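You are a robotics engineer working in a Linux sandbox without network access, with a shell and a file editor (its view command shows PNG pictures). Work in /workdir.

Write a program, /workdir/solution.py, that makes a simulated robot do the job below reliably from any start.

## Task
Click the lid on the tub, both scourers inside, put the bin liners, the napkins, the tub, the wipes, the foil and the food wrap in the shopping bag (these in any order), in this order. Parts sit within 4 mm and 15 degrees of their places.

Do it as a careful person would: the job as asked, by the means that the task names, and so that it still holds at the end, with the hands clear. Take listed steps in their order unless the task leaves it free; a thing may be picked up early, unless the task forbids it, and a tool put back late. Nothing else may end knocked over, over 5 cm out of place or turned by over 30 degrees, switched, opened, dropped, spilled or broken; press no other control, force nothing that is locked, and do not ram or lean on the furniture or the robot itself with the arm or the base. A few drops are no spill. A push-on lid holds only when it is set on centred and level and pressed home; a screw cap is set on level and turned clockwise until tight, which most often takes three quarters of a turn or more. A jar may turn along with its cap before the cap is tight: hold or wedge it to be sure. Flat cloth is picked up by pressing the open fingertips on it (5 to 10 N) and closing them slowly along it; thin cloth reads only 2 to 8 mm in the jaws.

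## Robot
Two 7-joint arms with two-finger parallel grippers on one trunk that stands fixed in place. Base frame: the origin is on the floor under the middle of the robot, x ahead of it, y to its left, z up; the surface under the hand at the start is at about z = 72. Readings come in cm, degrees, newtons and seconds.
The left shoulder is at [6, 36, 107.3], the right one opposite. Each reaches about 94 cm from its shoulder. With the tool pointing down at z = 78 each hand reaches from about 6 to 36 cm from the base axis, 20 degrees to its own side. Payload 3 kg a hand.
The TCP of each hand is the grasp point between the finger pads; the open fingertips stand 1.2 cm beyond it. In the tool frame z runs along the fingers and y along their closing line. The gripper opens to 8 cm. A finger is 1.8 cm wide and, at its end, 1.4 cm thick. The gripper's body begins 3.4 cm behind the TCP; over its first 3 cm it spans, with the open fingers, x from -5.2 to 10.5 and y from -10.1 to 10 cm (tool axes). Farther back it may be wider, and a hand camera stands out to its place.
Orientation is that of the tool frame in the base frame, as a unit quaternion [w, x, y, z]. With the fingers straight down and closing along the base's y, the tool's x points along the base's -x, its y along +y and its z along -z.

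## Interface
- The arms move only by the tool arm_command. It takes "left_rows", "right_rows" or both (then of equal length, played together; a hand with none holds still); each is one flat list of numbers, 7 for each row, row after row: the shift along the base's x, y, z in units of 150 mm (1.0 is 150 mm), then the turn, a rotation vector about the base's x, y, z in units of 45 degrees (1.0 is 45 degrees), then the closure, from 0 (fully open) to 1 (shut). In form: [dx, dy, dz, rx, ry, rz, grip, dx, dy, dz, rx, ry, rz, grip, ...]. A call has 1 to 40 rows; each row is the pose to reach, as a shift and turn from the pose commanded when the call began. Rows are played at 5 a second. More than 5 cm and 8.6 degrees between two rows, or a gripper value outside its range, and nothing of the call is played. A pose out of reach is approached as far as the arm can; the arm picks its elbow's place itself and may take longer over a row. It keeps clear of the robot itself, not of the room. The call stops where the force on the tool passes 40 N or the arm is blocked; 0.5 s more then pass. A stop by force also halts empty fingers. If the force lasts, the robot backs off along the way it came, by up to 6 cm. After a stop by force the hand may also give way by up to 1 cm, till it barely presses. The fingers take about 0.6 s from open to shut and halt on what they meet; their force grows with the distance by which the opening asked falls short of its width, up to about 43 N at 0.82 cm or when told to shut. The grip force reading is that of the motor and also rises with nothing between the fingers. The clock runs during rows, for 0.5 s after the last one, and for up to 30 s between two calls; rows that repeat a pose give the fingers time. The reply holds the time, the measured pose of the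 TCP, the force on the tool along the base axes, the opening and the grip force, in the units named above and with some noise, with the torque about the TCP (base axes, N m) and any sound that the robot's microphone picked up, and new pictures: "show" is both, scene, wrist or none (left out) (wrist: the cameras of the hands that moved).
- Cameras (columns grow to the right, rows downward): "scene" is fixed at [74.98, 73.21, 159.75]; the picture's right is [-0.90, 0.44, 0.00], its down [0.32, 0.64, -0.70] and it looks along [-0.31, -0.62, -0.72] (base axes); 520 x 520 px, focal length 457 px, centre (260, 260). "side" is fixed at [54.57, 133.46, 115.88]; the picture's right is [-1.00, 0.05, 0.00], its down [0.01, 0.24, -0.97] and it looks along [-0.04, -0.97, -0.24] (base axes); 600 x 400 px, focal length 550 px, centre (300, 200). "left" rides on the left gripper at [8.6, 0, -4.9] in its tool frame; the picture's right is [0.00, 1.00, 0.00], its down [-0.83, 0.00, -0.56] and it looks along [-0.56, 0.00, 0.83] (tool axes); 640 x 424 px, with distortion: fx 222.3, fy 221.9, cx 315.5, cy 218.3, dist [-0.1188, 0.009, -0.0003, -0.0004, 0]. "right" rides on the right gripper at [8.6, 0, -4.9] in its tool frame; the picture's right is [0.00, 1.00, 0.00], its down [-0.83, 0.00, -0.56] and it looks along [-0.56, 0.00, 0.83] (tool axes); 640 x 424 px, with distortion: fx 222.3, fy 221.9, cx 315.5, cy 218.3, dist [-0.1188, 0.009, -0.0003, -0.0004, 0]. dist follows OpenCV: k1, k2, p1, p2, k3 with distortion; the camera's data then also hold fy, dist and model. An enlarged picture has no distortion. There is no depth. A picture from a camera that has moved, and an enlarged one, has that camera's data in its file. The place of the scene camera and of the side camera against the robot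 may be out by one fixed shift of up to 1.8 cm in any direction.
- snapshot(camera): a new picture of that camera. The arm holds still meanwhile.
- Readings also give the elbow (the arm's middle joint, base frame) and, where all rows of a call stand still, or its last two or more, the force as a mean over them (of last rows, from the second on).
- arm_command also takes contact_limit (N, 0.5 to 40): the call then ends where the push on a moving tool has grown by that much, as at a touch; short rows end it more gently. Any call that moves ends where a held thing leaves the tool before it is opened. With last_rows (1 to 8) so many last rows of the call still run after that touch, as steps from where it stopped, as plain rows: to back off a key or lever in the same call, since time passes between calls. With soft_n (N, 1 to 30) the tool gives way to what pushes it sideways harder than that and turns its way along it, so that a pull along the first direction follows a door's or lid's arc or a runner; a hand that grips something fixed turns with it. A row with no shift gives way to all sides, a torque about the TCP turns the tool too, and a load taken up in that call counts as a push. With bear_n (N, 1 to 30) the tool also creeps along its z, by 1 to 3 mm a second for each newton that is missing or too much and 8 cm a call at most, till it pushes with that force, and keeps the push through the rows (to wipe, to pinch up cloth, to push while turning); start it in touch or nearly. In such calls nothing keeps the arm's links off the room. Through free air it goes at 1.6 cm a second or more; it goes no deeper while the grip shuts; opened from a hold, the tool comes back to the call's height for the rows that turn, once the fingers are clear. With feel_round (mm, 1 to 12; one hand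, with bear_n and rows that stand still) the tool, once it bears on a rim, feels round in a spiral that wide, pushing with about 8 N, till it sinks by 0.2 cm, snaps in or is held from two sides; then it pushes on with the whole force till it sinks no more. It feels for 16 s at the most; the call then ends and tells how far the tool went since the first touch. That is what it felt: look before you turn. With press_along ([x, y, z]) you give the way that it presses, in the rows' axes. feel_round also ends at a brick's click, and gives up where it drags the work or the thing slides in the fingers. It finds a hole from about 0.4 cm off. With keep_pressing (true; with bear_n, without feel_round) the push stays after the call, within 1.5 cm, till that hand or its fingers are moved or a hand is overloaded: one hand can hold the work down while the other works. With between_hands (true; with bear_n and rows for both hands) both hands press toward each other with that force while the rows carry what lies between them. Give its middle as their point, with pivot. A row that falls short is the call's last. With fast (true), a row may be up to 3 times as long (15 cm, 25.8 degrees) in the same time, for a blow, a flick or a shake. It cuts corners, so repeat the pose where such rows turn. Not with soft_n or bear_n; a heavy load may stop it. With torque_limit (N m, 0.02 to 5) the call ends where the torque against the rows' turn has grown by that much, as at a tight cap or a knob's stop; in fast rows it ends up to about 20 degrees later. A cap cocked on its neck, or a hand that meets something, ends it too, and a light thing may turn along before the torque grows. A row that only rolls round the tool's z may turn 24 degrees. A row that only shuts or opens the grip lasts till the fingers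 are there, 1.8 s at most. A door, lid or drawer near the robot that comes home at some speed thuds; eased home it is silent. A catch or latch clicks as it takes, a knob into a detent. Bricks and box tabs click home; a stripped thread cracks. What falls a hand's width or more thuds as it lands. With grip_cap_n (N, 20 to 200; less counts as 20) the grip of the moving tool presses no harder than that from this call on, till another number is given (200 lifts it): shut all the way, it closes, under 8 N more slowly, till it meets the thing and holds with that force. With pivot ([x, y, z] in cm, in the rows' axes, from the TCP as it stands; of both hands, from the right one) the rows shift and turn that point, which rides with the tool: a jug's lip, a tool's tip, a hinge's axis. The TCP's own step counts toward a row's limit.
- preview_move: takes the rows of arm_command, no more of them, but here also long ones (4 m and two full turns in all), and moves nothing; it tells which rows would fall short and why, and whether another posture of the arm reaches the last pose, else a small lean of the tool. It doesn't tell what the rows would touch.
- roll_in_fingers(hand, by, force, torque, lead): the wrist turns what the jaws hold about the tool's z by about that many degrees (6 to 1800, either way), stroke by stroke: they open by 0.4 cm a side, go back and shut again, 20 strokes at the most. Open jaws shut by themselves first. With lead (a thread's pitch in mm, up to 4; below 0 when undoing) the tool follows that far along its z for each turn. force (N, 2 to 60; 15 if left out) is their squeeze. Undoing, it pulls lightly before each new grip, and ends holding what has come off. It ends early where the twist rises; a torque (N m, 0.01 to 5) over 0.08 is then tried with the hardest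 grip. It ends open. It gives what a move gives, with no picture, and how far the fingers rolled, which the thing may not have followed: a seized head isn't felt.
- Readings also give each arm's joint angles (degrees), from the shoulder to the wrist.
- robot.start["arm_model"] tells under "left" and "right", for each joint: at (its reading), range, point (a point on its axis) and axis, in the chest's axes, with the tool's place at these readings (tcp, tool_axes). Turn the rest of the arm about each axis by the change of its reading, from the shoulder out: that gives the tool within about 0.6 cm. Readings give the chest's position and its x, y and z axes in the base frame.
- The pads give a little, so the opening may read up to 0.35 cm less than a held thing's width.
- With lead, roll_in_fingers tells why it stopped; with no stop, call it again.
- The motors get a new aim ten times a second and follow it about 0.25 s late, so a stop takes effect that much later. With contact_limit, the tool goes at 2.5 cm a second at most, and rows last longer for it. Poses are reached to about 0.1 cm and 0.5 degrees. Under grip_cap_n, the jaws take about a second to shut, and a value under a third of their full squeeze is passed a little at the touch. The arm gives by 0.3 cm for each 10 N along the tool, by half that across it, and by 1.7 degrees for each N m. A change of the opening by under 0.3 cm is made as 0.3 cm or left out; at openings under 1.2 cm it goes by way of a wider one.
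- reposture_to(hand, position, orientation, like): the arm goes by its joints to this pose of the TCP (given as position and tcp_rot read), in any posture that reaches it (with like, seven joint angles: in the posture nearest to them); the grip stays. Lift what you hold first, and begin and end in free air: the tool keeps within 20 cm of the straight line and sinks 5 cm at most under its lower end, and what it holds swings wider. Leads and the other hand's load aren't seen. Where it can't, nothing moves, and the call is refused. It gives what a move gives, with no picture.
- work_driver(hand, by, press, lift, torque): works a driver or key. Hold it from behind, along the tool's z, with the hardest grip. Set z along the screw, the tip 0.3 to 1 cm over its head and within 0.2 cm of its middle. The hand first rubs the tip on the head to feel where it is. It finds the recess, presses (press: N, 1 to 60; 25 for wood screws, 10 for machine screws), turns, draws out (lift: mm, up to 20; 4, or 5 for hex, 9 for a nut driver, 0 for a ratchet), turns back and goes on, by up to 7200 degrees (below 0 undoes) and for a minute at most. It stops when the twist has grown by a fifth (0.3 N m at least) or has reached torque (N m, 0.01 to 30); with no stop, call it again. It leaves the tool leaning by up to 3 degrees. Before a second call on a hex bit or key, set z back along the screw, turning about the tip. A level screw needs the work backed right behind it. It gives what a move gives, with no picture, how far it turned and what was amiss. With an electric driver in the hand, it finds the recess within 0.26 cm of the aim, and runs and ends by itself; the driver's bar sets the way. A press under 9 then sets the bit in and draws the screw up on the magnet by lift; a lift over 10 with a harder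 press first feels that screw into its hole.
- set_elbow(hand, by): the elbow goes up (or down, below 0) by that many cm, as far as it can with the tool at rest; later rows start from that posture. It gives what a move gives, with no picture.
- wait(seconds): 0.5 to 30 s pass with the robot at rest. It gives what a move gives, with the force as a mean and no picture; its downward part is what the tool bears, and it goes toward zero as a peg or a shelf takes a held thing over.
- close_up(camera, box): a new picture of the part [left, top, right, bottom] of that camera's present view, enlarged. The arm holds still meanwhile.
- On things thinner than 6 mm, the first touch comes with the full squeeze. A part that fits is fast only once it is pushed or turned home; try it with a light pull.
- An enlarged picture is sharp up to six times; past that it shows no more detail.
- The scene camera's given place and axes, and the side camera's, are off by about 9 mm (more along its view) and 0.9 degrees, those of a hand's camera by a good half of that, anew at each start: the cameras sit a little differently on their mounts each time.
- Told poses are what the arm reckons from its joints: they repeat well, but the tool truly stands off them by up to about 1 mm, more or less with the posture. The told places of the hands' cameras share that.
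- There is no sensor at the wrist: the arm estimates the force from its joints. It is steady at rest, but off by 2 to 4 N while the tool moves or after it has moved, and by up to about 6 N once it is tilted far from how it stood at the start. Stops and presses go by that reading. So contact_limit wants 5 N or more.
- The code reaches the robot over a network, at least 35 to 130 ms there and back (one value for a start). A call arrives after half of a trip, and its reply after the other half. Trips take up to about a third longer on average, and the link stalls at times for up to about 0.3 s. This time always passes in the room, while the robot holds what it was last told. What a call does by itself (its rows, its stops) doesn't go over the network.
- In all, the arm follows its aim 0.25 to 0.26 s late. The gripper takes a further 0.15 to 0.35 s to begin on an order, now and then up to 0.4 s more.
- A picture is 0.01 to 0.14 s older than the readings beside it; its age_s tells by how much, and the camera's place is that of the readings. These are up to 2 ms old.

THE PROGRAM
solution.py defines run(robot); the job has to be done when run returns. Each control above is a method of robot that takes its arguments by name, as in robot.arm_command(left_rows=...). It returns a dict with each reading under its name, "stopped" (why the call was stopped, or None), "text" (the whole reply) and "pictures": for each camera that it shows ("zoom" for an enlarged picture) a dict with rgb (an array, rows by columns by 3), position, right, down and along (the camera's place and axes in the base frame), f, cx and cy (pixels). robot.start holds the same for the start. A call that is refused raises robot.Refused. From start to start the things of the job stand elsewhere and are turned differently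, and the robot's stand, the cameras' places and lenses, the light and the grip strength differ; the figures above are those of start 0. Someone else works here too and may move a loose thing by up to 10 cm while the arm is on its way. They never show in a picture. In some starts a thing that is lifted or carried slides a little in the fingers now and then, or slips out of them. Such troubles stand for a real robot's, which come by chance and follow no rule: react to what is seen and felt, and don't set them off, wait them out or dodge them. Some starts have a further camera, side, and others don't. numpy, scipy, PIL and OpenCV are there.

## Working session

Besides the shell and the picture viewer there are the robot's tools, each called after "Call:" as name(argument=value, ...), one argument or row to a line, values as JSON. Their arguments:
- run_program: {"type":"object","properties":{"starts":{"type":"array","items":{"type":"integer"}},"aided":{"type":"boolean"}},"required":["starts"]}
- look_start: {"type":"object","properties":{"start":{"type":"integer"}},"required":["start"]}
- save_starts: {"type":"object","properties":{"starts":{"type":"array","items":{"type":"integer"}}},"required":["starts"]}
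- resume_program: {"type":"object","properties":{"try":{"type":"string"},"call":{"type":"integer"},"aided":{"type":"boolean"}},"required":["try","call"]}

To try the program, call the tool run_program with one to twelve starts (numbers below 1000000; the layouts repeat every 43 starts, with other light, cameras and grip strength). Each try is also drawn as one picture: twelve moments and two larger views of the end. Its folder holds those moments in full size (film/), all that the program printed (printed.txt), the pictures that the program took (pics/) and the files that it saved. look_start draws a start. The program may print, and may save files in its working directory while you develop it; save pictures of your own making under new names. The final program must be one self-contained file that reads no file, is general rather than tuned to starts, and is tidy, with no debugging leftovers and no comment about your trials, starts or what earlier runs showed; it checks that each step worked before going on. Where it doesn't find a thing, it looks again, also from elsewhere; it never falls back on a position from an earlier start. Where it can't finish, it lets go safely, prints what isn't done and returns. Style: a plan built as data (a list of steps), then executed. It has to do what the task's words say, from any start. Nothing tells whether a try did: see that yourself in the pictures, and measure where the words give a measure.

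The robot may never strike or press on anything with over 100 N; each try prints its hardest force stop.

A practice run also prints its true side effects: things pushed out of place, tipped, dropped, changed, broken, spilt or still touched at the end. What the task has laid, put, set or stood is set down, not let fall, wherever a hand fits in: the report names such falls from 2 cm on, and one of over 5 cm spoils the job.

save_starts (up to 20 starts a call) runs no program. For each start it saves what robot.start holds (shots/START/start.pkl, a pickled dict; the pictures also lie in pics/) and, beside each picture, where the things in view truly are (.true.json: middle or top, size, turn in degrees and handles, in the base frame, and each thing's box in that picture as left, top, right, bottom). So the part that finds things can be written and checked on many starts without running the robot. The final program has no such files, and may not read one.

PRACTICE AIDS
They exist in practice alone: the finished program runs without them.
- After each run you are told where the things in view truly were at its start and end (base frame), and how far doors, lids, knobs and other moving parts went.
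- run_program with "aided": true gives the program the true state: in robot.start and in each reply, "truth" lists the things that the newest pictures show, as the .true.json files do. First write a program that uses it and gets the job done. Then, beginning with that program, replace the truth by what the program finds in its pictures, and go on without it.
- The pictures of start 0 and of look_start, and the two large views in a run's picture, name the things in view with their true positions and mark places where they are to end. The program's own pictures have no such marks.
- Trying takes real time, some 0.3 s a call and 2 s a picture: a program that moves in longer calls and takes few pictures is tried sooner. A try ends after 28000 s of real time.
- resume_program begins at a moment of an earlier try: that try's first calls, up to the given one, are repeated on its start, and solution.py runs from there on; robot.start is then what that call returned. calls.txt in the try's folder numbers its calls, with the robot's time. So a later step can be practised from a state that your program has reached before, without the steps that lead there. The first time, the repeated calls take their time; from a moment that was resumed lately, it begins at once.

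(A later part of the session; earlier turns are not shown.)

```bash
cd /workdir; cat src/e_eyes.py
```

```text
# --------------------------------------------------------------------------- seeing

# Hue, its tolerance and the least saturation of each product colour.
COLOURS = {'blue': (219, 14, 0.3), 'pale blue': (222, 22, 0.09), 'amber': (46, 7, 0.35), 'yellow': (56, 9, 0.25),
           'lime': (92, 22, 0.25), 'green': (146, 22, 0.16), 'teal': (192, 16, 0.13)}
CAMERA_AXIS = unit(vec(-0.56, 0.0, 0.83))
STRONG_MATCH, GOOD_MATCH, POOR_MATCH = 0.78, 0.58, 0.4
SHAPE_SLACK = 0.3       # how far a real outline may stray from its model


def ramp(values, low, high):
    return np.clip((values - low) / (high - low), 0, 1)


def camera_roll(degrees):
    return Rotation.from_rotvec(degrees * CAMERA_AXIS, degrees=True).as_matrix()


class View:
    """One picture of a hand camera: its geometry, and maps of the cues that tell things apart.

    The mounting is how the camera sits off its told place: a shift in the tool's frame, and a roll.
    """

    def __init__(self, picture, pose, mounting=(0.0, 0.0, 0.0, 0.0)):
        self.pose = pose
        turn = pose.axes @ camera_roll(mounting[3]) @ pose.axes.T
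        self.eye = picture['position'] + pose.axes @ mounting[:3]
        self.axes = np.array([picture['right'], picture['down'], picture['along']]) @ turn.T
        self.lens = np.array([[picture['f'], 0, picture['cx']], [0, picture['fy'], picture['cy']], [0, 0, 1]])
        self.distortion = np.asarray(picture['dist'], float)
        rgb = cv2.GaussianBlur(picture['rgb'].astype(np.float32), (0, 0), 0.8) + 4
        sample = rgb[:2 * len(rgb) // 3:4, ::4].reshape(-1, 3)
        sample = sample[sample.sum(1) >= np.percentile(sample.sum(1), 40)]
        cast = np.median(sample / sample.mean(1, keepdims=True), axis=0)
        self.rgb = rgb / (cast * np.median(sample.mean(1)))
        self.hsv = cv2.cvtColor(self.rgb, cv2.COLOR_RGB2HSV)
        self.light = np.log(self.rgb.mean(2))
        self.cues = {'dark': -self.light, **dict.fromkeys(('light', 'edge', 'crease'), 3 * self.light)}

    def cue(self, name):
        if name not in self.cues:
            hue, saturation = self.hsv[..., 0], self.hsv[..., 1]
            if name == 'black':
                cue = ramp(-self.light, 0.5, 1.3) * (1 - ramp(saturation, 0.15, 0.3))
            elif name == 'steel':
                grain = np.abs(self.light - cv2.GaussianBlur(self.light, (0, 0), 2.0))
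                grain = cv2.morphologyEx(grain, cv2.MORPH_CLOSE, np.ones((3, 3)))
                cue = ramp(cv2.medianBlur(grain, 5), 0.02, 0.08) * (1 - ramp(saturation, 0.15, 0.3))
            else:
                middle, tolerance, least = COLOURS[name]
                off = np.abs(nearest_turn(hue - middle, 0))
                cue = (1 - ramp(off, 0.6 * tolerance, 1.4 * tolerance)) * ramp(saturation, 0.4 * least, 1.6 * least)
            self.cues[name] = cue.astype(np.float32)
        return self.cues[name]

    def sample(self, cue, pixels):
        return cv2.remap(self.cue(cue), pixels.astype(np.float32), None, cv2.INTER_LINEAR,
                         borderMode=cv2.BORDER_REPLICATE)

    def project(self, points):
        ahead = (points - self.eye) @ self.axes.T
        flat = ahead[:, :2] / np.maximum(ahead[:, 2:], 0.1)
        spread = (flat ** 2).sum(1, keepdims=True)
        flat = flat * (1 + self.distortion[0] * spread + self.distortion[1] * spread ** 2)
        return flat * self.lens.diagonal()[:2] + self.lens[:2, 2]

    def on_level(self, pixels, z):
        """Where the rays through the pixels meet that height; far off for those that do not."""
        flat = cv2.undistortPoints(np.reshape(pixels, (-1, 1, 2)).astype(float), self.lens, self.distortion)[:, 0]
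        rays = np.column_stack([flat, np.ones(len(flat))]) @ self.axes
        return self.eye + rays * (z - self.eye[2]) / np.minimum(rays[:, 2:], -0.01)

    def in_frame(self, pixels):
        return ((pixels > 3) & (pixels < np.subtract(self.light.shape[::-1], 4))).all(1)

    def outline(self, corners, number):
        """Points along the outline of a convex shape as this camera sees it, and their tangents."""
        rays = corners - self.eye
        ahead = unit((rays / np.linalg.norm(rays, axis=1, keepdims=True)).mean(0))
        right = unit(np.cross(self.axes[1], ahead))
        flat = rays @ np.transpose([right, np.cross(ahead, right)]) / np.maximum(rays @ ahead, 0.01)[:, None]
        ring = corners[cv2.convexHull(flat.astype(np.float32), returnPoints=False)[:, 0]]
        sides = np.roll(ring, -1, axis=0) - ring
        lengths = np.linalg.norm(sides, axis=1)
        along = (np.arange(number) + 0.5) * lengths.sum() / number
        side = np.searchsorted(lengths.cumsum(), along)
        tangents = sides[side] / lengths[side, None]
        return ring[side] + tangents * (along - (lengths.cumsum() - lengths)[side])[:, None], tangents

    def steps(self, cue, pixels, normals, offsets):
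        """How well the cue steps down going outwards, at half-pixel offsets along each normal."""
        def beside(by):
            return self.sample(cue, pixels[:, None] + (offsets + by)[:, None] * normals[:, None])

        step = beside(-1.5) - beside(1.5)
        if cue == 'crease':
            step = np.minimum(beside(-3.5), beside(3.5) + 0.1) - beside(0.0)
        step = np.abs(step) if cue == 'edge' else np.maximum(step, 0)
        return 1.3 * step / (step + 0.35)


@dataclass
class Match:
    values: np.ndarray = None
    score: float = 0.0      # how much of the outlines in sight the picture bears out
    weakest: float = 0.0    # the score of the part that fits worst
    seen: float = 0.0       # how much is in sight of the part that is most hidden
    solid: Solid = None

    @property
    def merit(self):
        return (self.score + self.weakest) / 2 * min(1.0, 0.55 + 0.55 * self.seen)

    @property
    def is_sure(self):
        return self.merit > GOOD_MATCH and self.solid.doubt < UNCHECKED

    def merged(self, known, period=180):
        """The place that the match and what was known give together, unless the thing has moved."""
        if known is None:
            return self.solid
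        solid = replace(self.solid, yaw=nearest_turn(self.solid.yaw, known.yaw, period))
        shift, turn = known.centre - solid.centre, known.yaw - solid.yaw
        moved = np.linalg.norm(shift) + np.radians(abs(turn)) * abs(solid.size[0] - solid.size[1]) / 2
        if moved > 2 * (solid.doubt + known.doubt):
            return solid
        share = 1 / (1 + (known.doubt / solid.doubt) ** 4)
        return replace(solid, centre=solid.centre + share * shift, yaw=solid.yaw + share * turn,
                       doubt=min(solid.doubt, known.doubt), proof=max(solid.proof, known.proof))


@lru_cache(maxsize=None)
def lattice(dimensions):
    return np.array(sorted(product(range(-4, 5), repeat=dimensions), key=np.linalg.norm), float)


def match(view, parts, place, values, spans, in_sight, rounds=4):
    """Search ever more finely for the values that lay the parts' outlines on the picture.

    Each part is a cue and the corners of a convex shape; place(values) gives their turn and shift.
    """
    values, strides, found = np.array(values, float), np.array(spans, float) / 4, None
    start, trials = values, lattice(len(values))
    for _ in range(rounds):
        turn, shift = place(values)
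        points, tangents = (np.vstack(rows) for rows in zip(*(view.outline(corners @ turn.T + shift, 60)
                                                              for _, corners in parts)))
        pixels = view.project(points)
        shown = view.in_frame(pixels) & in_sight(points)
        if shown.mean() < 0.15:
            return Match(values)
        points, pixels, part = points[shown], pixels[shown], np.flatnonzero(shown) // 60
        normals = (view.project(points + 0.01 * tangents[shown]) - pixels) @ [[0, -1], [1, 0]]
        normals /= np.linalg.norm(normals, axis=1, keepdims=True) + 1e-9
        own = (points - shift) @ turn
        moves = np.array([5 * ((view.project(own @ moved.T + to) - pixels) * normals).sum(1)
                          for moved, to in map(place, values + np.diag(strides) / 5)])
        reach = int(min(8 * np.abs(moves).sum(0).max() + 2, 200))
        offsets = np.arange(-reach, reach + 1) / 2
        steps = np.vstack([view.steps(parts[i][0], pixels[part == i], normals[part == i], offsets)
                           for i in np.unique(part)])
        slack = max(1.5 * np.linalg.norm(moves, axis=0).mean(),
                    SHAPE_SLACK * view.lens[0, 0] / np.linalg.norm(points - view.eye, axis=1).mean())
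        hill = -(np.arange(-int(2 * slack), int(2 * slack) + 1)[None] / (2 * slack)) ** 2
        steps = ndimage.grey_dilation(steps, structure=0.8 * hill, mode='nearest')
        index = np.clip(np.rint(2 * trials @ moves).astype(int) + reach, 0, 2 * reach)
        support = steps[np.arange(len(steps)), index]
        tried = values + trials * strides
        best = (support.mean(1) - 0.01 * (((tried - start) / spans) ** 2).sum(1)).argmax()
        values, support = tried[best], support[best]
        scores = [support[part == i].mean() for i in np.unique(part) if (part == i).sum() >= 12]
        found = Match(values, support.mean(), min(scores, default=0.0), shown.reshape(-1, 60).mean(1).min())
        strides = strides / 2.6
    return found


def slab(length, width, heights, radius=0.0, shift=0.0):
    """Corners of a block with rounded upright edges."""
    arc = [radius * (heading(angle)[:2] - 1) + [length / 2, width / 2] for angle in (0, 30, 60, 90)]
    corners = [(shift + a * x, b * y, z) for (x, y), a, b, z in product(arc, (1, -1), (1, -1), heights)]
    return np.unique(corners, axis=0)


def drum(start, end, radius):
    return np.array([(x, *(radius * heading(angle)[:2])) for x in (start, end) for angle in range(0, 360, 15)])


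def ball(radius, height):
    levels = np.linspace(-height / 2, height / 2, 9)
    return np.vstack([drum(z, z, np.sqrt(radius ** 2 - z ** 2))[::2, ::-1] for z in levels])


TUB = np.vstack([slab(10.6, 5.6, (-1.05, 0.45), 0.8), slab(10.1, 5.2, (1.05,), 0.8)])
SCOURER = [('steel', ball(2.25, 3.4)), ('edge', ball(1.9, 3.4))]
LINERS = np.vstack([drum(-4.2, 4.2, 2.2), drum(-3.9, 3.9, 2.5)])
NAPKINS = slab(10.7, 5.3, (-1.9, 1.9), 0.3)
# The outlines by which each thing is known, about its middle; the first is the one searched for.
LOOKS = {
    'tub': [('blue', TUB)],
    'lid': [('amber', slab(4.9, 2.2, (1.45,)))],
    'closed tub': [('amber', slab(4.9, 2.2, (2.2,))), ('pale blue', TUB - 1.15 * UP)],
    'first scourer': SCOURER,
    'second scourer': SCOURER,
    'bin liners': [('black', LINERS), ('edge', LINERS)],
    'napkins': [('teal', NAPKINS), ('edge', NAPKINS)],
    'wipes': [('lime', np.vstack([slab(12.5, 5.7, (0.0,)), slab(8.8, 5.0, (-1.4, 1.4))]))],
    'foil': [('green', slab(4.9, 4.0, (2.1,), shift=8.25)), ('edge', slab(21.4, 4.2, (2.1,)))],
    'food wrap': [('yellow', drum(3.0, 10.3, 2.1)), ('edge', drum(-10.3, 10.3, 2.1))],
}
# A box that has fallen onto its side or its top shows a stripe along an upper edge instead of its mark.
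OVERTURNED_LOOKS = {'foil': [('green', slab(21.4, 0.6, (1.5, 2.1)) + [0, 1.8, 0]), LOOKS['foil'][1]]}
MARKED = ('lid', 'foil', 'food wrap')       # things whose first outline is a mark on their top
BAG_LOOK = [('light', slab(19.9, 30.1, (-8.9,))), ('crease', slab(20.6, 30.8, (-8.9,)))]
HANDLE_LOOK = [('light', np.array([(-2.3 + 7.1 * x, 7.2 * y, 7.9 - 3.0 * x)
                                   for x, y, _ in map(heading, range(-90, 91, 15))]))]
TABLE_LOOK = [('light', slab(*TABLE.size[:2], (0.0,)))]
PADS = [('dark', np.array(list(product((0.87,), side * vec(4.0, 4.9), (-0.5, 0.94))))) for side in (1, -1)]


def ways_up(name):
    """Whether the thing is looked for upright only, or also overturned."""
    return (False, True) if name in OVERTURNED_LOOKS else (False,)


def best_of(matches):
    return max(matches, key=lambda found: found.merit, default=Match())


class Sight:
    """What one picture shows of the world."""

    def __init__(self, view, world, opening, load):
        self.view, self.world = view, world
        self.hand = [Solid(vec(0, 0, -7.0), 0.0, vec(4.4, 20.4, 7.2))]
        self.hand += [Solid(vec(0, side * (opening / 2 + out), z), 0.0, vec(2.2, width, height))
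                      for side in (1, -1) for out, width, z, height in ((0.7, 1.8, 0.1, 2.6), (1.8, 2.0, -2.3, 2.6))]
        self.held = [replace(load.grip.held(load.solid, view.pose), size=load.solid.size + 0.8)] if load else []

    def past_hand(self, points):
        pose = self.view.pose
        eye, points = ((part - pose.at) @ pose.axes for part in (self.view.eye, points))
        return ~np.any([box.hides(eye, points) for box in self.hand], axis=0)

    def past_bag(self, points):
        bag, eye = self.world.bag, self.view.eye
        if bag is None:
            return True
        at_rim = points + (eye - points) * ((bag.top - points[:, 2]) / (eye[2] - points[:, 2]))[:, None]
        through_top = (np.abs(bag.inner(at_rim)[:, :2]) < bag.size[:2] / 2 - 0.7).all(1) & (eye[2] > bag.top)
        return np.where(bag.distance(points) < 0.2, through_top, ~bag.hides(eye, points, 0.3))

    def past_things(self, *ignored):
        """A test of which points nothing hides, but for the things named."""
        world = self.world
        solids = self.held + [solid for solid in world.others(*ignored) if solid.doubt < LOST]
        solids += [world.from_bag(solid) for name, solid in world.packed.items() if name not in ignored]

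        def in_sight(points):
            shown = self.past_hand(points) & ('bag' in ignored or self.past_bag(points))
            for solid in solids:
                shown &= ~solid.hides(self.view.eye, points, -0.2)
            return shown
        return in_sight

    def fit(self, parts, solid, span, in_sight, rounds=4, turn=10.0, pivot=0.0):
        """Shift and turn a level solid, about a point along it, till its outlines match."""
        def place(values):
            return about(2, values[2]), vec(*values[:2], solid.centre[2]) - pivot * heading(values[2])

        found = match(self.view, parts, place, [*solid.outer([pivot, 0, 0])[:2], solid.yaw], (span, span, turn),
                      in_sight, rounds)
        centre = place(found.values)[1]
        away = self.view.eye - centre
        doubt = (0.05 + 0.006 * (away @ away) / max(away[2], 1.0)) / max(found.seen, 0.1) ** 2
        found.solid = replace(solid, centre=centre, yaw=found.values[2], doubt=doubt, proof=found.merit)
        return found

    def best_fit(self, parts, guesses, span, in_sight, turn=10.0, pivot=0.0):
        rough = sorted((self.fit(parts, guess, span, in_sight, 1, turn, pivot) for guess in guesses),
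                       key=lambda found: -found.merit)
        return best_of(self.fit(parts, found.solid, span / 2, in_sight, 4, turn, pivot) for found in rough[:4])

    def table(self):
        guesses = [TABLE.at(x, y, 0.0) for x in range(40, 91, 10) for y in range(-40, 41, 10)]
< truncated lines 288-290 >
... bag(self):
        """Match the bag's floor, which shows from above the opening and keeps its shape."""
        known, eye, in_sight = self.world.bag, self.view.eye, self.past_things('bag')
        if eye[2] < TRAVEL_Z or known and (np.abs(known.inner(eye)[:2]) > known.size[:2] / 2 + 4).any():
            return Match()
        found = self.fit(BAG_LOOK, known, 1.5, in_sight, turn=3.0) if known else Match()
        if found.merit < GOOD_MATCH:
            guesses = [BAG.at(*eye[:2] + (x, y), self.world.table.yaw + turn)
                       for x, y, turn in product(range(-12, 13, 4), range(-16, 17, 4), (0, 14, -14))]
            found = self.best_fit(BAG_LOOK, guesses, 2.6, in_sight, turn=8.0)
        if found.merit < GOOD_MATCH + 0.06:
            return Match()
        from_high = eye[2] > found.solid.top + 20 and found.seen > 0.85
        return replace(found, solid=replace(found.solid, doubt=0.3 if from_high else 0.9))

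    def drooping_handles(self):
        """The handles whose bows lie over the opening; None unless seen from high above it."""
        def droops(bag):
            return self.fit(HANDLE_LOOK, bag, 1.2, lambda points: bag.inner(points)[:, 0] > -0.8, 2, 4.0).score > 0.78

        bag, eye = self.world.bag, self.view.eye
        if eye[2] < bag.top + 20 or (np.abs(bag.inner(eye)[:2]) > bag.size[:2] / 2 + 2).any():
            return None
        return [side for side, turn in ((1, 0), (-1, 180)) if droops(replace(bag, yaw=bag.yaw + turn))]

    def slides(self, load):
        """The shifts of the held thing along its length that agree with the colour mark on its top."""
        cue, corners = LOOKS[load.name][0]
        solid = load.grip.held(load.solid, self.view.pose)
        half, flanks = solid.size[0] / 2, min(corners[:, 1].max(), 1.6) * np.outer((-1, 1), (0.5, 0.7, 0.9))
        places = load.grip.along + np.arange(-10.0, 10.0, 0.1)
        points = solid.outer([(x, y, solid.rise(y)) for x, y in product(places, flanks.ravel())])
        pixels = self.view.project(points)
        shown = (self.view.in_frame(pixels) & self.past_hand(points)).reshape(len(places), -1).all(1)
        colour = self.view.sample(cue, pixels[None]).reshape(len(places), *flanks.shape)
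        marked = colour[shown].max(2).min(1) > 0.4
        shifts = load.grip.along + np.arange(0.5 - half, half - 0.5, 0.1)
        on_thing = load.facing * (places[shown] - shifts[:, None])
        expected = (corners[:, 0].min() < on_thing) & (on_thing < corners[:, 0].max())
        errors = ((expected != marked) * np.where(np.abs(on_thing) < half, 0.1, 0.03)).sum(1)
        return shifts[errors < min(errors.min() + 0.25, 1.5)]

    def clear_view(self, name, on_wall=False):
        ignored = ('tub', *SCOURERS) if name in SCOURERS else ('tub', name) if name == 'closed tub' else (name,)
        return self.past_things('bag', *ignored) if on_wall else self.past_things(*ignored)

    def would_show(self, name, solid):
        """Whether the thing could not be missed, were it there."""
        eye, points = self.view.eye, solid.surface()
        shown = self.view.in_frame(self.view.project(points)) & self.clear_view(name)(points)
        for handle in self.world.handles():
            shown &= ~handle.hides(eye, points) | (handle.distance(eye) < 0)
        away = eye - solid.centre
        return shown.mean() > 0.8 and away @ away < 65 * away[2]

    def track(self, name, solid, span=1.5):
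        """Match the thing near where it should be."""
        in_sight = self.clear_view(name, name in self.world.loose and self.world.is_on_wall(solid))
        parts = OVERTURNED_LOOKS[name][1:] if solid.overturned else LOOKS[name]
        fits = [self.fit(parts, replace(solid, yaw=solid.yaw + flip), span, in_sight)
                for flip in range(0, KINDS[name].period, 180)]
        if name == 'closed tub' and fits[0].merit < STRONG_MATCH:
            # A lid that is still loose may lie askew, so the tub and the lid's label are matched apart.
            label, tub = (self.fit([part], solid, span, in_sight) for part in LOOKS[name])
            fits.append(replace(tub, weakest=min(label.score, tub.score)))
        return best_of(fits)

    def search(self, name, bottom, is_possible, on_wall=False, overturned=False):
        """Match the thing, lying at that height, wherever its colour shows."""
        parts = (OVERTURNED_LOOKS if overturned else LOOKS)[name]
        cue, corners = parts[0]
        pivot, kind, in_sight = corners[:, 0].mean(), KINDS[name], self.clear_view(name, on_wall)
        mask = (self.view.cue(cue) > 0.5).astype(np.uint8)
        mask = mask if overturned else cv2.morphologyEx(mask, cv2.MORPH_OPEN, np.ones((3, 3)))
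        pixels = 2 * np.argwhere(mask[::2, ::2])[:, ::-1]
        if len(pixels) < 4:
            return Match()
        spots = self.view.on_level(pixels, bottom + kind.size[2] / 2 + corners[:, 2].mean())
        spots = spots[(self.world.table.distance(spots * [1, 1, 0] + TABLE_Z * UP) < 0.5) & in_sight(spots)]
        _, cell, counts = np.unique(spots[:, :2] // 3.0, axis=0, return_inverse=True, return_counts=True)
        yaws = (0,) if name in SCOURERS else range(0, kind.period, 20)
        shifts = (0.0, -5.5, 5.5) if overturned else (0.0, -2.8, 2.8) if name == 'bin liners' else (pivot,)
        guesses = []
        for index in np.argsort(-counts)[:24 if name in SCOURERS else 12]:
            middle = spots[cell.ravel() == index].mean(0)
            guesses += [replace(kind.at(*(middle - shift * heading(yaw))[:2], yaw, bottom), overturned=overturned)
                        for yaw, shift in product(yaws, shifts)]
        found = self.best_fit(parts, filter(is_possible, guesses), 2.4, in_sight, 12.0, pivot)
        return found if found.solid and is_possible(found.solid) else Match()


class Eyes:
    """Keeps the world up to date from the hand cameras' pictures."""

    def __init__(self, robot, world, arms):
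        self.robot, self.world, self.arms = robot, world, arms
        self.mountings = {hand: [] for hand in SHOULDERS}

    def calibrate(self, hand, picture):
        """Find how the camera sits on its mount from where the open finger pads show."""
        view = View(picture, self.arms.pose[hand])

        def place(mounting):
            back, axes = camera_roll(-mounting[3]), view.pose.axes
            return axes @ back, view.pose.at + axes @ (CAMERA_AT - back @ (CAMERA_AT + mounting[:3]))

        def fit(guess, rounds):
            return match(view, PADS, place, guess, (0.7, 0.7, 1.0, 1.2), lambda points: True, rounds)

        rough = sorted((fit((0.8 * x, 0.8 * y, 1.3 * z, 0), 2) for x, y, z in product((-1, 0, 1), repeat=3)),
                       key=lambda found: -found.merit)
        found = best_of(fit(found.values, 5) for found in rough[:3])
        if found.score > 0.72:
            self.mountings[hand].append(found.values)

    def look(self, hand, load=None, picture=None):
        """The sight from that hand's camera."""
        opening = self.arms.width(hand)
        picture = picture or self.robot.snapshot(camera=hand)['pictures'][hand]
        if opening > MAX_OPENING - 0.1 and len(self.mountings[hand]) < 5:
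            self.calibrate(hand, picture)
        view = View(picture, self.arms.pose[hand], np.median(self.mountings[hand] or [np.zeros(4)], axis=0))
        return Sight(view, self.world, opening, load)

    def has_moved(self, hand, name):
        known = self.world.loose[name]
        found = self.look(hand).track(name, known)
        return found.merit < POOR_MATCH or found.is_sure and np.linalg.norm(found.solid.centre - known.centre) > 0.9

    def observe(self, hand, load=None, picture=None):
        """Learn from a picture of that hand's camera; returns where the camera was."""
        world, sight = self.world, self.look(hand, load, picture)
        if world.table is None:
            found = sight.table()
            world.table = found.solid if found.merit > GOOD_MATCH else None
        if world.table:
            self.update_bag(sight)
        if load and load.name in MARKED and not load.solid.overturned:
            self.update_grip(sight, load)
        if world.bag:
            self.update_things(sight, load and load.name)
        return sight.view.eye

    def update_bag(self, sight):
        world, found = self.world, sight.bag()
        if found.is_sure:
            world.bag = found.merged(world.bag)
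        if world.bag and world.drooping is None:
            world.drooping = sight.drooping_handles()

    def update_grip(self, sight, load):
        shifts = sight.slides(load)
        if len(shifts) and np.abs(shifts).min() > 0.8:
            load.grip = replace(load.grip, along=load.grip.along - np.median(shifts))

    def update_things(self, sight, held):
        world = self.world
        if world.is_lost('lid') and 'tub' in world.loose and len(world.seated) == len(SCOURERS):
            self.check_for_lid_on_tub(sight)
        names = [name for name in world.unbagged() if name != held]
        for name in sorted(names, key=lambda name: -KINDS[name].size[0]):
            if name not in SCOURERS:
                self.update_loose(sight, name)
        if world.is_lost('closed tub'):
            self.check_for_bare_tub(sight)
        self.update_scourers(sight, [name for name in SCOURERS if name != held])
        for name, solid in list(world.loose.items()):
            if world.knows(name) and solid.bottom < TABLE_Z + 1 and not self.has_room(name, solid, solid.proof):
                world.lose(name, solid)
        for name in list(world.packed):
            self.update_packed(sight, name)

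    def has_room(self, name, solid, proof):
        """Whether the thing could lie there. One thing can pass for part of another, so the
        better proof counts; scourers, which print resembles, give way to all else."""
        world, axis = self.world, solid.outer(np.outer((-0.5, 0, 0.5), (solid.size[0] - solid.size[1], 0, 0)))
        rivals = [other for other in world.others(name, *SCOURERS * (name not in SCOURERS))
                  if other.doubt < LOST and (name in SCOURERS or other.proof >= proof)]
        return (world.on_table(solid, -2.0) and all(other.distance(axis).min() > 0.8 for other in rivals)
                and (world.bag.distance(axis).min() > 0.8 or proof >= STRONG_MATCH and world.is_on_wall(solid)))

    def search_table(self, sight, name):
        def is_on_tub(solid):
            return world.loose['tub'].distance(solid.centre) < 2.0 and all(
                world.pocket(end).distance(solid.centre) > 1.0 for end in world.seated.values())

        def has_room(solid):
            return self.has_room(name, solid, min(solid.proof, STRONG_MATCH))

        world = self.world
        found = sight.search(name, TABLE_Z, has_room)
        if name in SCOURERS and world.knows('tub') and not world.knows(name) and not found.is_sure:
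            found = sight.search(name, world.loose['tub'].top - 0.5, is_on_tub)
        if world.is_lost(name) and found.merit < STRONG_MATCH:
            found = best_of([found] + [sight.search(name, TABLE_Z, has_room, on_wall=True, overturned=overturned)
                                       for overturned in ways_up(name)])
        return found

    def search_bag(self, sight, name):
        def is_inside(solid):
            return self.world.room_in_bag(solid.surface(50.0)) > -1.5

        if self.world.bag.distance(sight.view.eye * [1, 1, 0] + TABLE_Z * UP) > 2:
            return Match()
        layers = {round(solid.top) for solid in self.world.contents()} | {TABLE_Z + BAG_FLOOR}
        return best_of(sight.search(name, bottom, is_inside, overturned=overturned)
                       for bottom, overturned in product(layers, ways_up(name)))

    def update_loose(self, sight, name):
        world = self.world
        known = world.loose[name] if world.knows(name) else None
        found = sight.track(name, known) if known else Match()
        unproven = not known or known.proof < STRONG_MATCH
        if found.merit < STRONG_MATCH and (unproven or np.linalg.norm(sight.view.eye - known.centre) < 60):
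            elsewhere = self.search_table(sight, name)
            if elsewhere.is_sure and elsewhere.merit > found.merit + 0.05 and (
                    not known or elsewhere.merit > known.proof + 0.1
                    or np.linalg.norm(elsewhere.solid.centre - known.centre) < 12):
                found = elsewhere
        if found.is_sure:
            world.loose[name] = found.merged(known, KINDS[name].period)
        elif known and found.merit < POOR_MATCH and sight.would_show(name, known):
            world.loose[name] = replace(known, doubt=LOST)
        elif world.is_lost(name) and name in SLOTS:
            found = self.search_bag(sight, name)
            if found.is_sure and found.seen > 0.85:
                del world.loose[name]
                world.pack(name, found.solid)

    def check_for_lid_on_tub(self, sight):
        tub = self.world.loose['tub']
        if sight.track('closed tub', KINDS['closed tub'].at(*tub.centre[:2], tub.yaw)).is_sure:
            self.world.cover()

    def check_for_bare_tub(self, sight):
        found = self.search_table(sight, 'tub')
        if found.is_sure and found.merit > STRONG_MATCH:
            self.world.uncover()
            self.world.loose['tub'] = found.solid
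            self.update_loose(sight, 'lid')

    def update_scourers(self, sight, names):
        """Note which pockets of the open tub are filled, and follow the scourers that are in none."""
        world = self.world
        for end in (1, -1) if world.knows('tub') else ():
            pocket = world.pocket(end)
            found = sight.track(SCOURERS[0], pocket, 1.2)
            doubt, off = found.solid.doubt, np.linalg.norm(found.solid.centre - pocket.centre)
            sitter = next((name for name in world.seated if world.seated[name] == end), None)
            missing = [name for name in names if name in world.loose
                       and (not world.knows(name) or pocket.distance(world.loose[name].centre) < 0)]
            if sitter and doubt < 0.25 and (found.merit < 0.47 or found.merit > 0.7 and off > 1.0):
                del world.seated[sitter]
                world.lose(sitter, pocket)
            elif missing and not sitter and doubt < 0.3 and found.merit > 0.5 and off < 0.4 + 2 * doubt:
                del world.loose[missing[0]]
                world.seated[missing[0]] = end
        for name in names:
            if name not in world.seated:
                self.update_loose(sight, name)

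    def update_packed(self, sight, name):
        world = self.world
        known = world.from_bag(world.packed[name])
        found = sight.track(name, known, 2.0)
        if not found.is_sure and known.doubt >= UNCHECKED:
            found = self.search_bag(sight, name)
        if found.is_sure:
            world.pack(name, found.merged(known))
```

```bash
cd /workdir; cat src/b_world.py src/d_arms.py
```

```text
# --------------------------------------------------------------------------- the things

@dataclass(frozen=True)
class Kind:
    size: tuple
    depth: float            # how far under its top the TCP takes it
    roll: bool = False
    squeeze: float = None   # how far the jaws press into a thing that gives
    tilt: float = 0.0       # how far off level it is carried
    fins: float = 0.0       # the length of its flat ends, which neither bear nor give a hold
    period: int = 180       # the turn after which it looks the same

    def at(self, x, y, yaw, bottom=TABLE_Z):
        return Solid(vec(x, y, bottom + self.size[2] / 2), yaw, vec(*self.size), self.roll)


KINDS = {
    'tub': Kind((10.8, 5.8, 2.1), 0.5),
    'lid': Kind((10.8, 5.8, 2.9), 0.7, squeeze=0.25),
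    'closed tub': Kind((10.8, 5.8, 4.4), 0.8, squeeze=0.25, tilt=15.0),
    'first scourer': Kind((4.2, 4.2, 3.4), 0.8),
    'second scourer': Kind((4.2, 4.2, 3.4), 0.8),
    'bin liners': Kind((8.5, 5.2, 5.2), 2.0, roll=True),
    'napkins': Kind((11.0, 5.6, 4.2), 1.4, squeeze=1.2),
    'wipes': Kind((12.7, 5.9, 3.3), 1.3, squeeze=1.2, fins=2.0),
    'foil': Kind((21.5, 4.2, 4.2), 0.9, period=360),
    'food wrap': Kind((21.0, 4.2, 4.2), 1.5, roll=True, period=360),
}
SCOURERS = ('first scourer', 'second scourer')
POCKET_OFFSET = 2.38        # of each pocket from the middle of the tub
POCKET_FLOOR = 0.4
TABLE = Kind((55.0, 120.0, 0.0), 0.0)
BAG = Kind((22.0, 32.0, 18.0), 0.0)
BAG_FLOOR = 0.3
HANDLE_SIZE = vec(13.6, 14.4, 6.0)
TRAVEL_Z = 98.0
# A slot is x, y and heading in the bag's frame, and the height of its layer. The hand is nearly
# as wide as the bag, so the things lie crosswise in three layers about the middle. The tub
# comes last, since a push on it or on what it lies on can spring its lid.
SLOTS = {
    'food wrap': (0.5, -6.9, 39, 0.0),
    'bin liners': (-2.8, 8.0, 44, 0.0),
    'foil': (0.0, 0.8, 42, 0.0),
    'wipes': (0.8, -4.7, 170, 4.2),
    'napkins': (4.1, 2.6, 0, 4.2),
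    'closed tub': (1.2, -1.0, 45, 8.4),
}


class Setback(Exception):
    """Something went wrong that another try may put right; a suspect is a thing to find anew."""

    def __init__(self, message, suspect=None):
        super().__init__(message)
        self.suspect = suspect


@dataclass
class World:
    """What the robot believes about the table."""
    table: Solid = None
    bag: Solid = None
    loose: dict = field(default_factory=dict)       # things on the table
    packed: dict = field(default_factory=dict)      # things in the bag, in the bag's frame
    seated: dict = field(default_factory=dict)      # scourers in the tub: -1 or 1, the end
    covered: bool = False                           # whether the lid lies on the tub
    drooping: list = None                           # handles over the opening, if known: 1 near, -1 far

    def knows(self, name):
        return name in self.loose and self.loose[name].doubt < LOST

    def lose(self, name, near):
        """The thing is to be looked for; till it is found, its last place is kept clear of."""
        self.loose[name] = replace(KINDS[name].at(*near.centre[:2], near.yaw), doubt=LOST)

    def cover(self):
        tub = self.loose.pop('tub')
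        self.loose.pop('lid', None)
        self.loose['closed tub'] = KINDS['closed tub'].at(*tub.centre[:2], tub.yaw)
        self.covered = True

    def uncover(self):
        whole = self.loose.pop('closed tub')
        self.lose('tub', whole)
        self.lose('lid', whole)
        self.covered = False

    def unbagged(self):
        """The names of the things that should be lying about or be in a hand."""
        merged = ('tub', 'lid') if self.covered else ('closed tub',)
        return [name for name in KINDS if name not in (*merged, *self.seated, *self.packed)]

    def pocket(self, end):
        """Where a scourer sits in that end of the tub."""
        tub = self.loose['tub']
        return KINDS[SCOURERS[0]].at(*tub.outer([end * POCKET_OFFSET, 0, 0])[:2], tub.yaw, tub.bottom + POCKET_FLOOR)

    def is_lost(self, name):
        return name in self.loose and not self.knows(name)

    def from_bag(self, solid):
        return replace(solid, centre=self.bag.outer(solid.centre), yaw=solid.yaw + self.bag.yaw)

    def pack(self, name, solid):
        self.packed[name] = replace(solid, centre=self.bag.inner(solid.centre),
                                    yaw=solid.yaw - self.bag.yaw)

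    def contents(self):
        return [self.from_bag(solid) for solid in self.packed.values()]

    def handles(self):
        """The room that the handles take when both hang outwards."""
        reach = (BAG.size[0] + HANDLE_SIZE[0]) / 2
        return [self.from_bag(Solid(vec(side * reach, 0, 7.5), 0.0, HANDLE_SIZE)) for side in (-1, 1)]

    def furniture(self):
        """The sill along the table's far edge and the window behind it, with a margin."""
        edge = self.table.size[0] / 2
        return [Solid(self.table.outer([edge + start + 20, 0, 0]), self.table.yaw, vec(40, 400, 2 * height))
                for start, height in ((0.4, 4.6), (5.4, 150.0))]

    def others(self, *names):
        solids = [solid for name, solid in self.loose.items() if name not in names]
        if 'tub' in self.loose and 'tub' not in names:
            solids += [self.pocket(end) for end in self.seated.values()]
        return solids

    def obstacles(self, *names):
        bag = self.contents() if 'bag' in names else [replace(self.bag, size=self.bag.size + 0.6)]
        return self.others(*names) + bag + self.furniture()

    def is_on_wall(self, solid):
        """Whether the solid lies across a wall of the bag, which it then holds down."""
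        outline = solid.surface()
        return gap(outline, [self.bag]) < -1.0 and self.room_in_bag(outline) < -1.5

    def on_table(self, solid, margin):
        corners = self.table.inner(solid.surface(50.0))[:, :2]
        return (np.abs(corners) < self.table.size[:2] / 2 - margin).all()

    def room_in_bag(self, points):
        """Least distance from the points under the rim to the bag's walls."""
        inside = self.bag.inner(points[points[:, 2] < self.bag.top + 0.5])
        return (self.bag.size[:2] / 2 - 0.1 - np.abs(inside[:, :2])).min(initial=5.0)

    def rested_in_bag(self, solid, unevenness):
        """The solid lowered onto what is in the bag, and how far its middle is from tipping."""
        under = solid.outer(solid.size * shell((-0.5, 0.5), (-0.5, 0.5), (0.0, 0.0), 0.06))
        heights = np.full(len(under), TABLE_Z + BAG_FLOOR)
        for name, other in zip(self.packed, self.contents()):
            on_fin = np.abs(other.inner(under)[:, 0]) > other.size[0] / 2 - KINDS[name].fins
            heights = np.maximum(heights, other.height_at(under) - 0.6 * other.size[2] * on_fin)
        support = cv2.convexHull(under[heights > heights.max() - unevenness, :2].astype(np.float32))
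        margin = cv2.pointPolygonTest(support, tuple(solid.centre[:2]), True)
        return solid.shifted(UP * (heights.max() - solid.bottom)), margin


# --------------------------------------------------------------------------- moving

GRIP_FORCE = 20
TOUCH_FORCE = 8
HOLDING_FORCE = 1.2
FIRM_FORCE = 2.2
PARKED = {'left': Pose(vec(32, 48, 134), 0.0), 'right': Pose(vec(32, -48, 134), 0.0)}
READY = {'left': Pose(vec(50, 25, 118), 0.0), 'right': Pose(vec(50, -25, 118), 0.0)}
EASY_JOINTS = [0, 0, 0, 110, 0, 75, 0]


class Arms:
    """Turns poses into rows and keeps the latest readings."""

    def __init__(self, robot):
        self.robot = robot
        self.closure = dict.fromkeys(SHOULDERS, 0.0)
        self.working = None     # the hand in use
        self.way = None         # the way that it has come down
        self.pose = {}
        self.sounds = []
        self.read(robot.start)

    def read(self, reply):
        self.reply = reply
        for line in reply['text'].splitlines():
            if line.startswith('heard'):
                self.sounds += re.findall('snap|pop', line)
        for hand in SHOULDERS:
            w, x, y, z = reply[hand + '_tcp_rot']
            turn = Rotation.from_quat([x, y, z, w]) * Rotation.from_matrix(FINGERS_DOWN.T)
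            yaw, roll, pitch = turn.as_euler('ZXY', degrees=True)
            self.pose[hand] = Pose(vec(*reply[hand + '_position']), yaw, pitch, roll).wound(hand)

    def width(self, hand):
        return self.reply[hand + '_grip_width']

    def holds(self, hand):
        return self.reply[hand + '_finger_force'] > HOLDING_FORCE and self.width(hand) > 3.0

    def is_wound(self, hand):
        return abs(self.reply[hand + '_joint angles'][2]) > 60

    def rows(self, hand, poses):
        start = self.pose[hand]
        rows, last = [], np.zeros(3)
        for pose in poses:
            turn = Rotation.from_matrix(pose.axes @ start.axes.T).as_rotvec(degrees=True)
            if np.linalg.norm(turn - last) > 180:
                turn -= 360 * unit(turn)
            rows += [*(pose.at - start.at) / 15, *turn / 45, self.closure[hand]]
            last = turn
        return {hand + '_rows': [float(value) for value in rows]}

    def can_follow(self, hand, poses):
        """Whether that arm can go through the poses, if need be with the other parked or itself unwound."""
        path, last = [], self.pose[hand]
        for pose in poses:
            path += between(last, pose, np.inf, 70.0)
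            last = pose
        try:
            verdict = self.robot.preview_move(**self.rows(hand, path))['text']
        except self.robot.Refused:
            return False
        if 'other arm' in verdict and hand != self.working:
            self.use(hand)
            return self.can_follow(hand, poses)
        if 'another posture' in verdict and self.is_wound(hand) and not self.holds(hand):
            self.unwind(hand)
            return self.can_follow(hand, poses)
        return 'fall short' not in verdict

    def play(self, hand, poses, **options):
        """Play one row for each pose; returns why the arm stopped early, or None."""
        while poses:
            reach = [abs(pose.yaw - self.pose[hand].yaw) < 150 for pose in poses[:40]] + [False]
            batch = max(1, reach.index(False))
            self.read(self.robot.arm_command(**self.rows(hand, poses[:batch]), **options))
            stopped = self.reply['stopped']
            if stopped and 'left the tool' in stopped and self.holds(hand):
                batch = 1 + np.argmin([sum(pose.away_from(self.pose[hand])) for pose in poses[:batch]])
                poses.insert(batch, poses[batch - 1])
            elif stopped:
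                return stopped
            poses = poses[batch:]
        return None

    def move(self, hand, *poses, step=4.5, **options):
        """Go through the poses, easing into each; returns why the arm stopped early, or None."""
        path, last = [], self.pose[hand]
        for pose in poses:
            distance, turn = last.away_from(pose)
            needed = max(distance / step, turn / 7.0)
            if distance < 0.03 and turn < 0.2:
                continue
            for rows in count(1):
                pace = np.minimum(1.0, 0.5 * np.minimum(np.arange(rows) + 1, rows - np.arange(rows)))
                if pace.sum() >= needed:
                    break
            path += [last.towards(pose, t) for t in pace.cumsum() / pace.sum()]
            last = pose
        return self.play(hand, path, **options)

    def go(self, hand, *poses, step=4.5):
        """Move through free air."""
        stopped = self.move(hand, *poses, step=step)
        if stopped:
            raise Setback(f'the {hand} hand stopped: {stopped}')

    def feel(self, hand, pose, step=0.35, force=TOUCH_FORCE):
        """Move slowly till the pose or a touch; returns how far short of the pose the hand is."""
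        self.move(hand, pose, step=step, contact_limit=force)
        return self.pose[hand].away_from(pose)[0]

    def open(self, hand, opening):
        closure = float(np.clip(1 - opening / MAX_OPENING, 0, 1))
        if abs(closure - self.closure[hand]) > 0.02:
            self.closure[hand] = closure
            self.play(hand, [self.pose[hand]] * 2, grip_cap_n=GRIP_FORCE)

    def shut(self, hand):
        self.closure[hand] = 1.0
        self.play(hand, [self.pose[hand]] * 4, grip_cap_n=GRIP_FORCE)
        return self.width(hand)

    def clasp(self, hand, kind):
        """Close on a thing, only so far on one that gives; returns whether it is held."""
        if kind.squeeze is None:
            return abs(self.shut(hand) - kind.size[1] + 0.2) < 0.8
        self.open(hand, min(self.width(hand), kind.size[1] + 0.5))
        for further in (0.0, 0.4, 0.8):
            self.open(hand, kind.size[1] - kind.squeeze - further)
            if self.reply[hand + '_finger_force'] > FIRM_FORCE:
                break
        return self.holds(hand)

    def leave(self):
        """Bring the working hand back up to the travel height, the way it came down."""
        hand = self.working
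        if hand and self.pose[hand].at[2] < TRAVEL_Z - 1:
            pose = self.pose[hand]
            ahead = self.way.poses[-2::-1] if self.way else [pose.level_with(TRAVEL_Z)]
            self.go(hand, *[p for p in ahead if p.at[2] > pose.at[2] + 0.2], step=3.5)
        self.way = None

    def use(self, hand):
        """Make way for that hand by parking the other."""
        if hand != self.working:
            self.leave()
            other = 'left' if hand == 'right' else 'right'
            self.go(other, PARKED[other])
            self.working = hand

    def travel(self, hand, pose):
        self.use(hand)
        self.leave()
        self.go(hand, pose)

    def unwind(self, hand):
        """Take the twist out of the upper arm, high in free air."""
        self.travel(hand, READY[hand])
        self.read(self.robot.reposture_to(hand=hand, position=self.reply[hand + '_position'],
                                          orientation=self.reply[hand + '_tcp_rot'], like=EASY_JOINTS))
        if self.is_wound(hand):
            raise Setback(f'the {hand} arm does not unwind')
```

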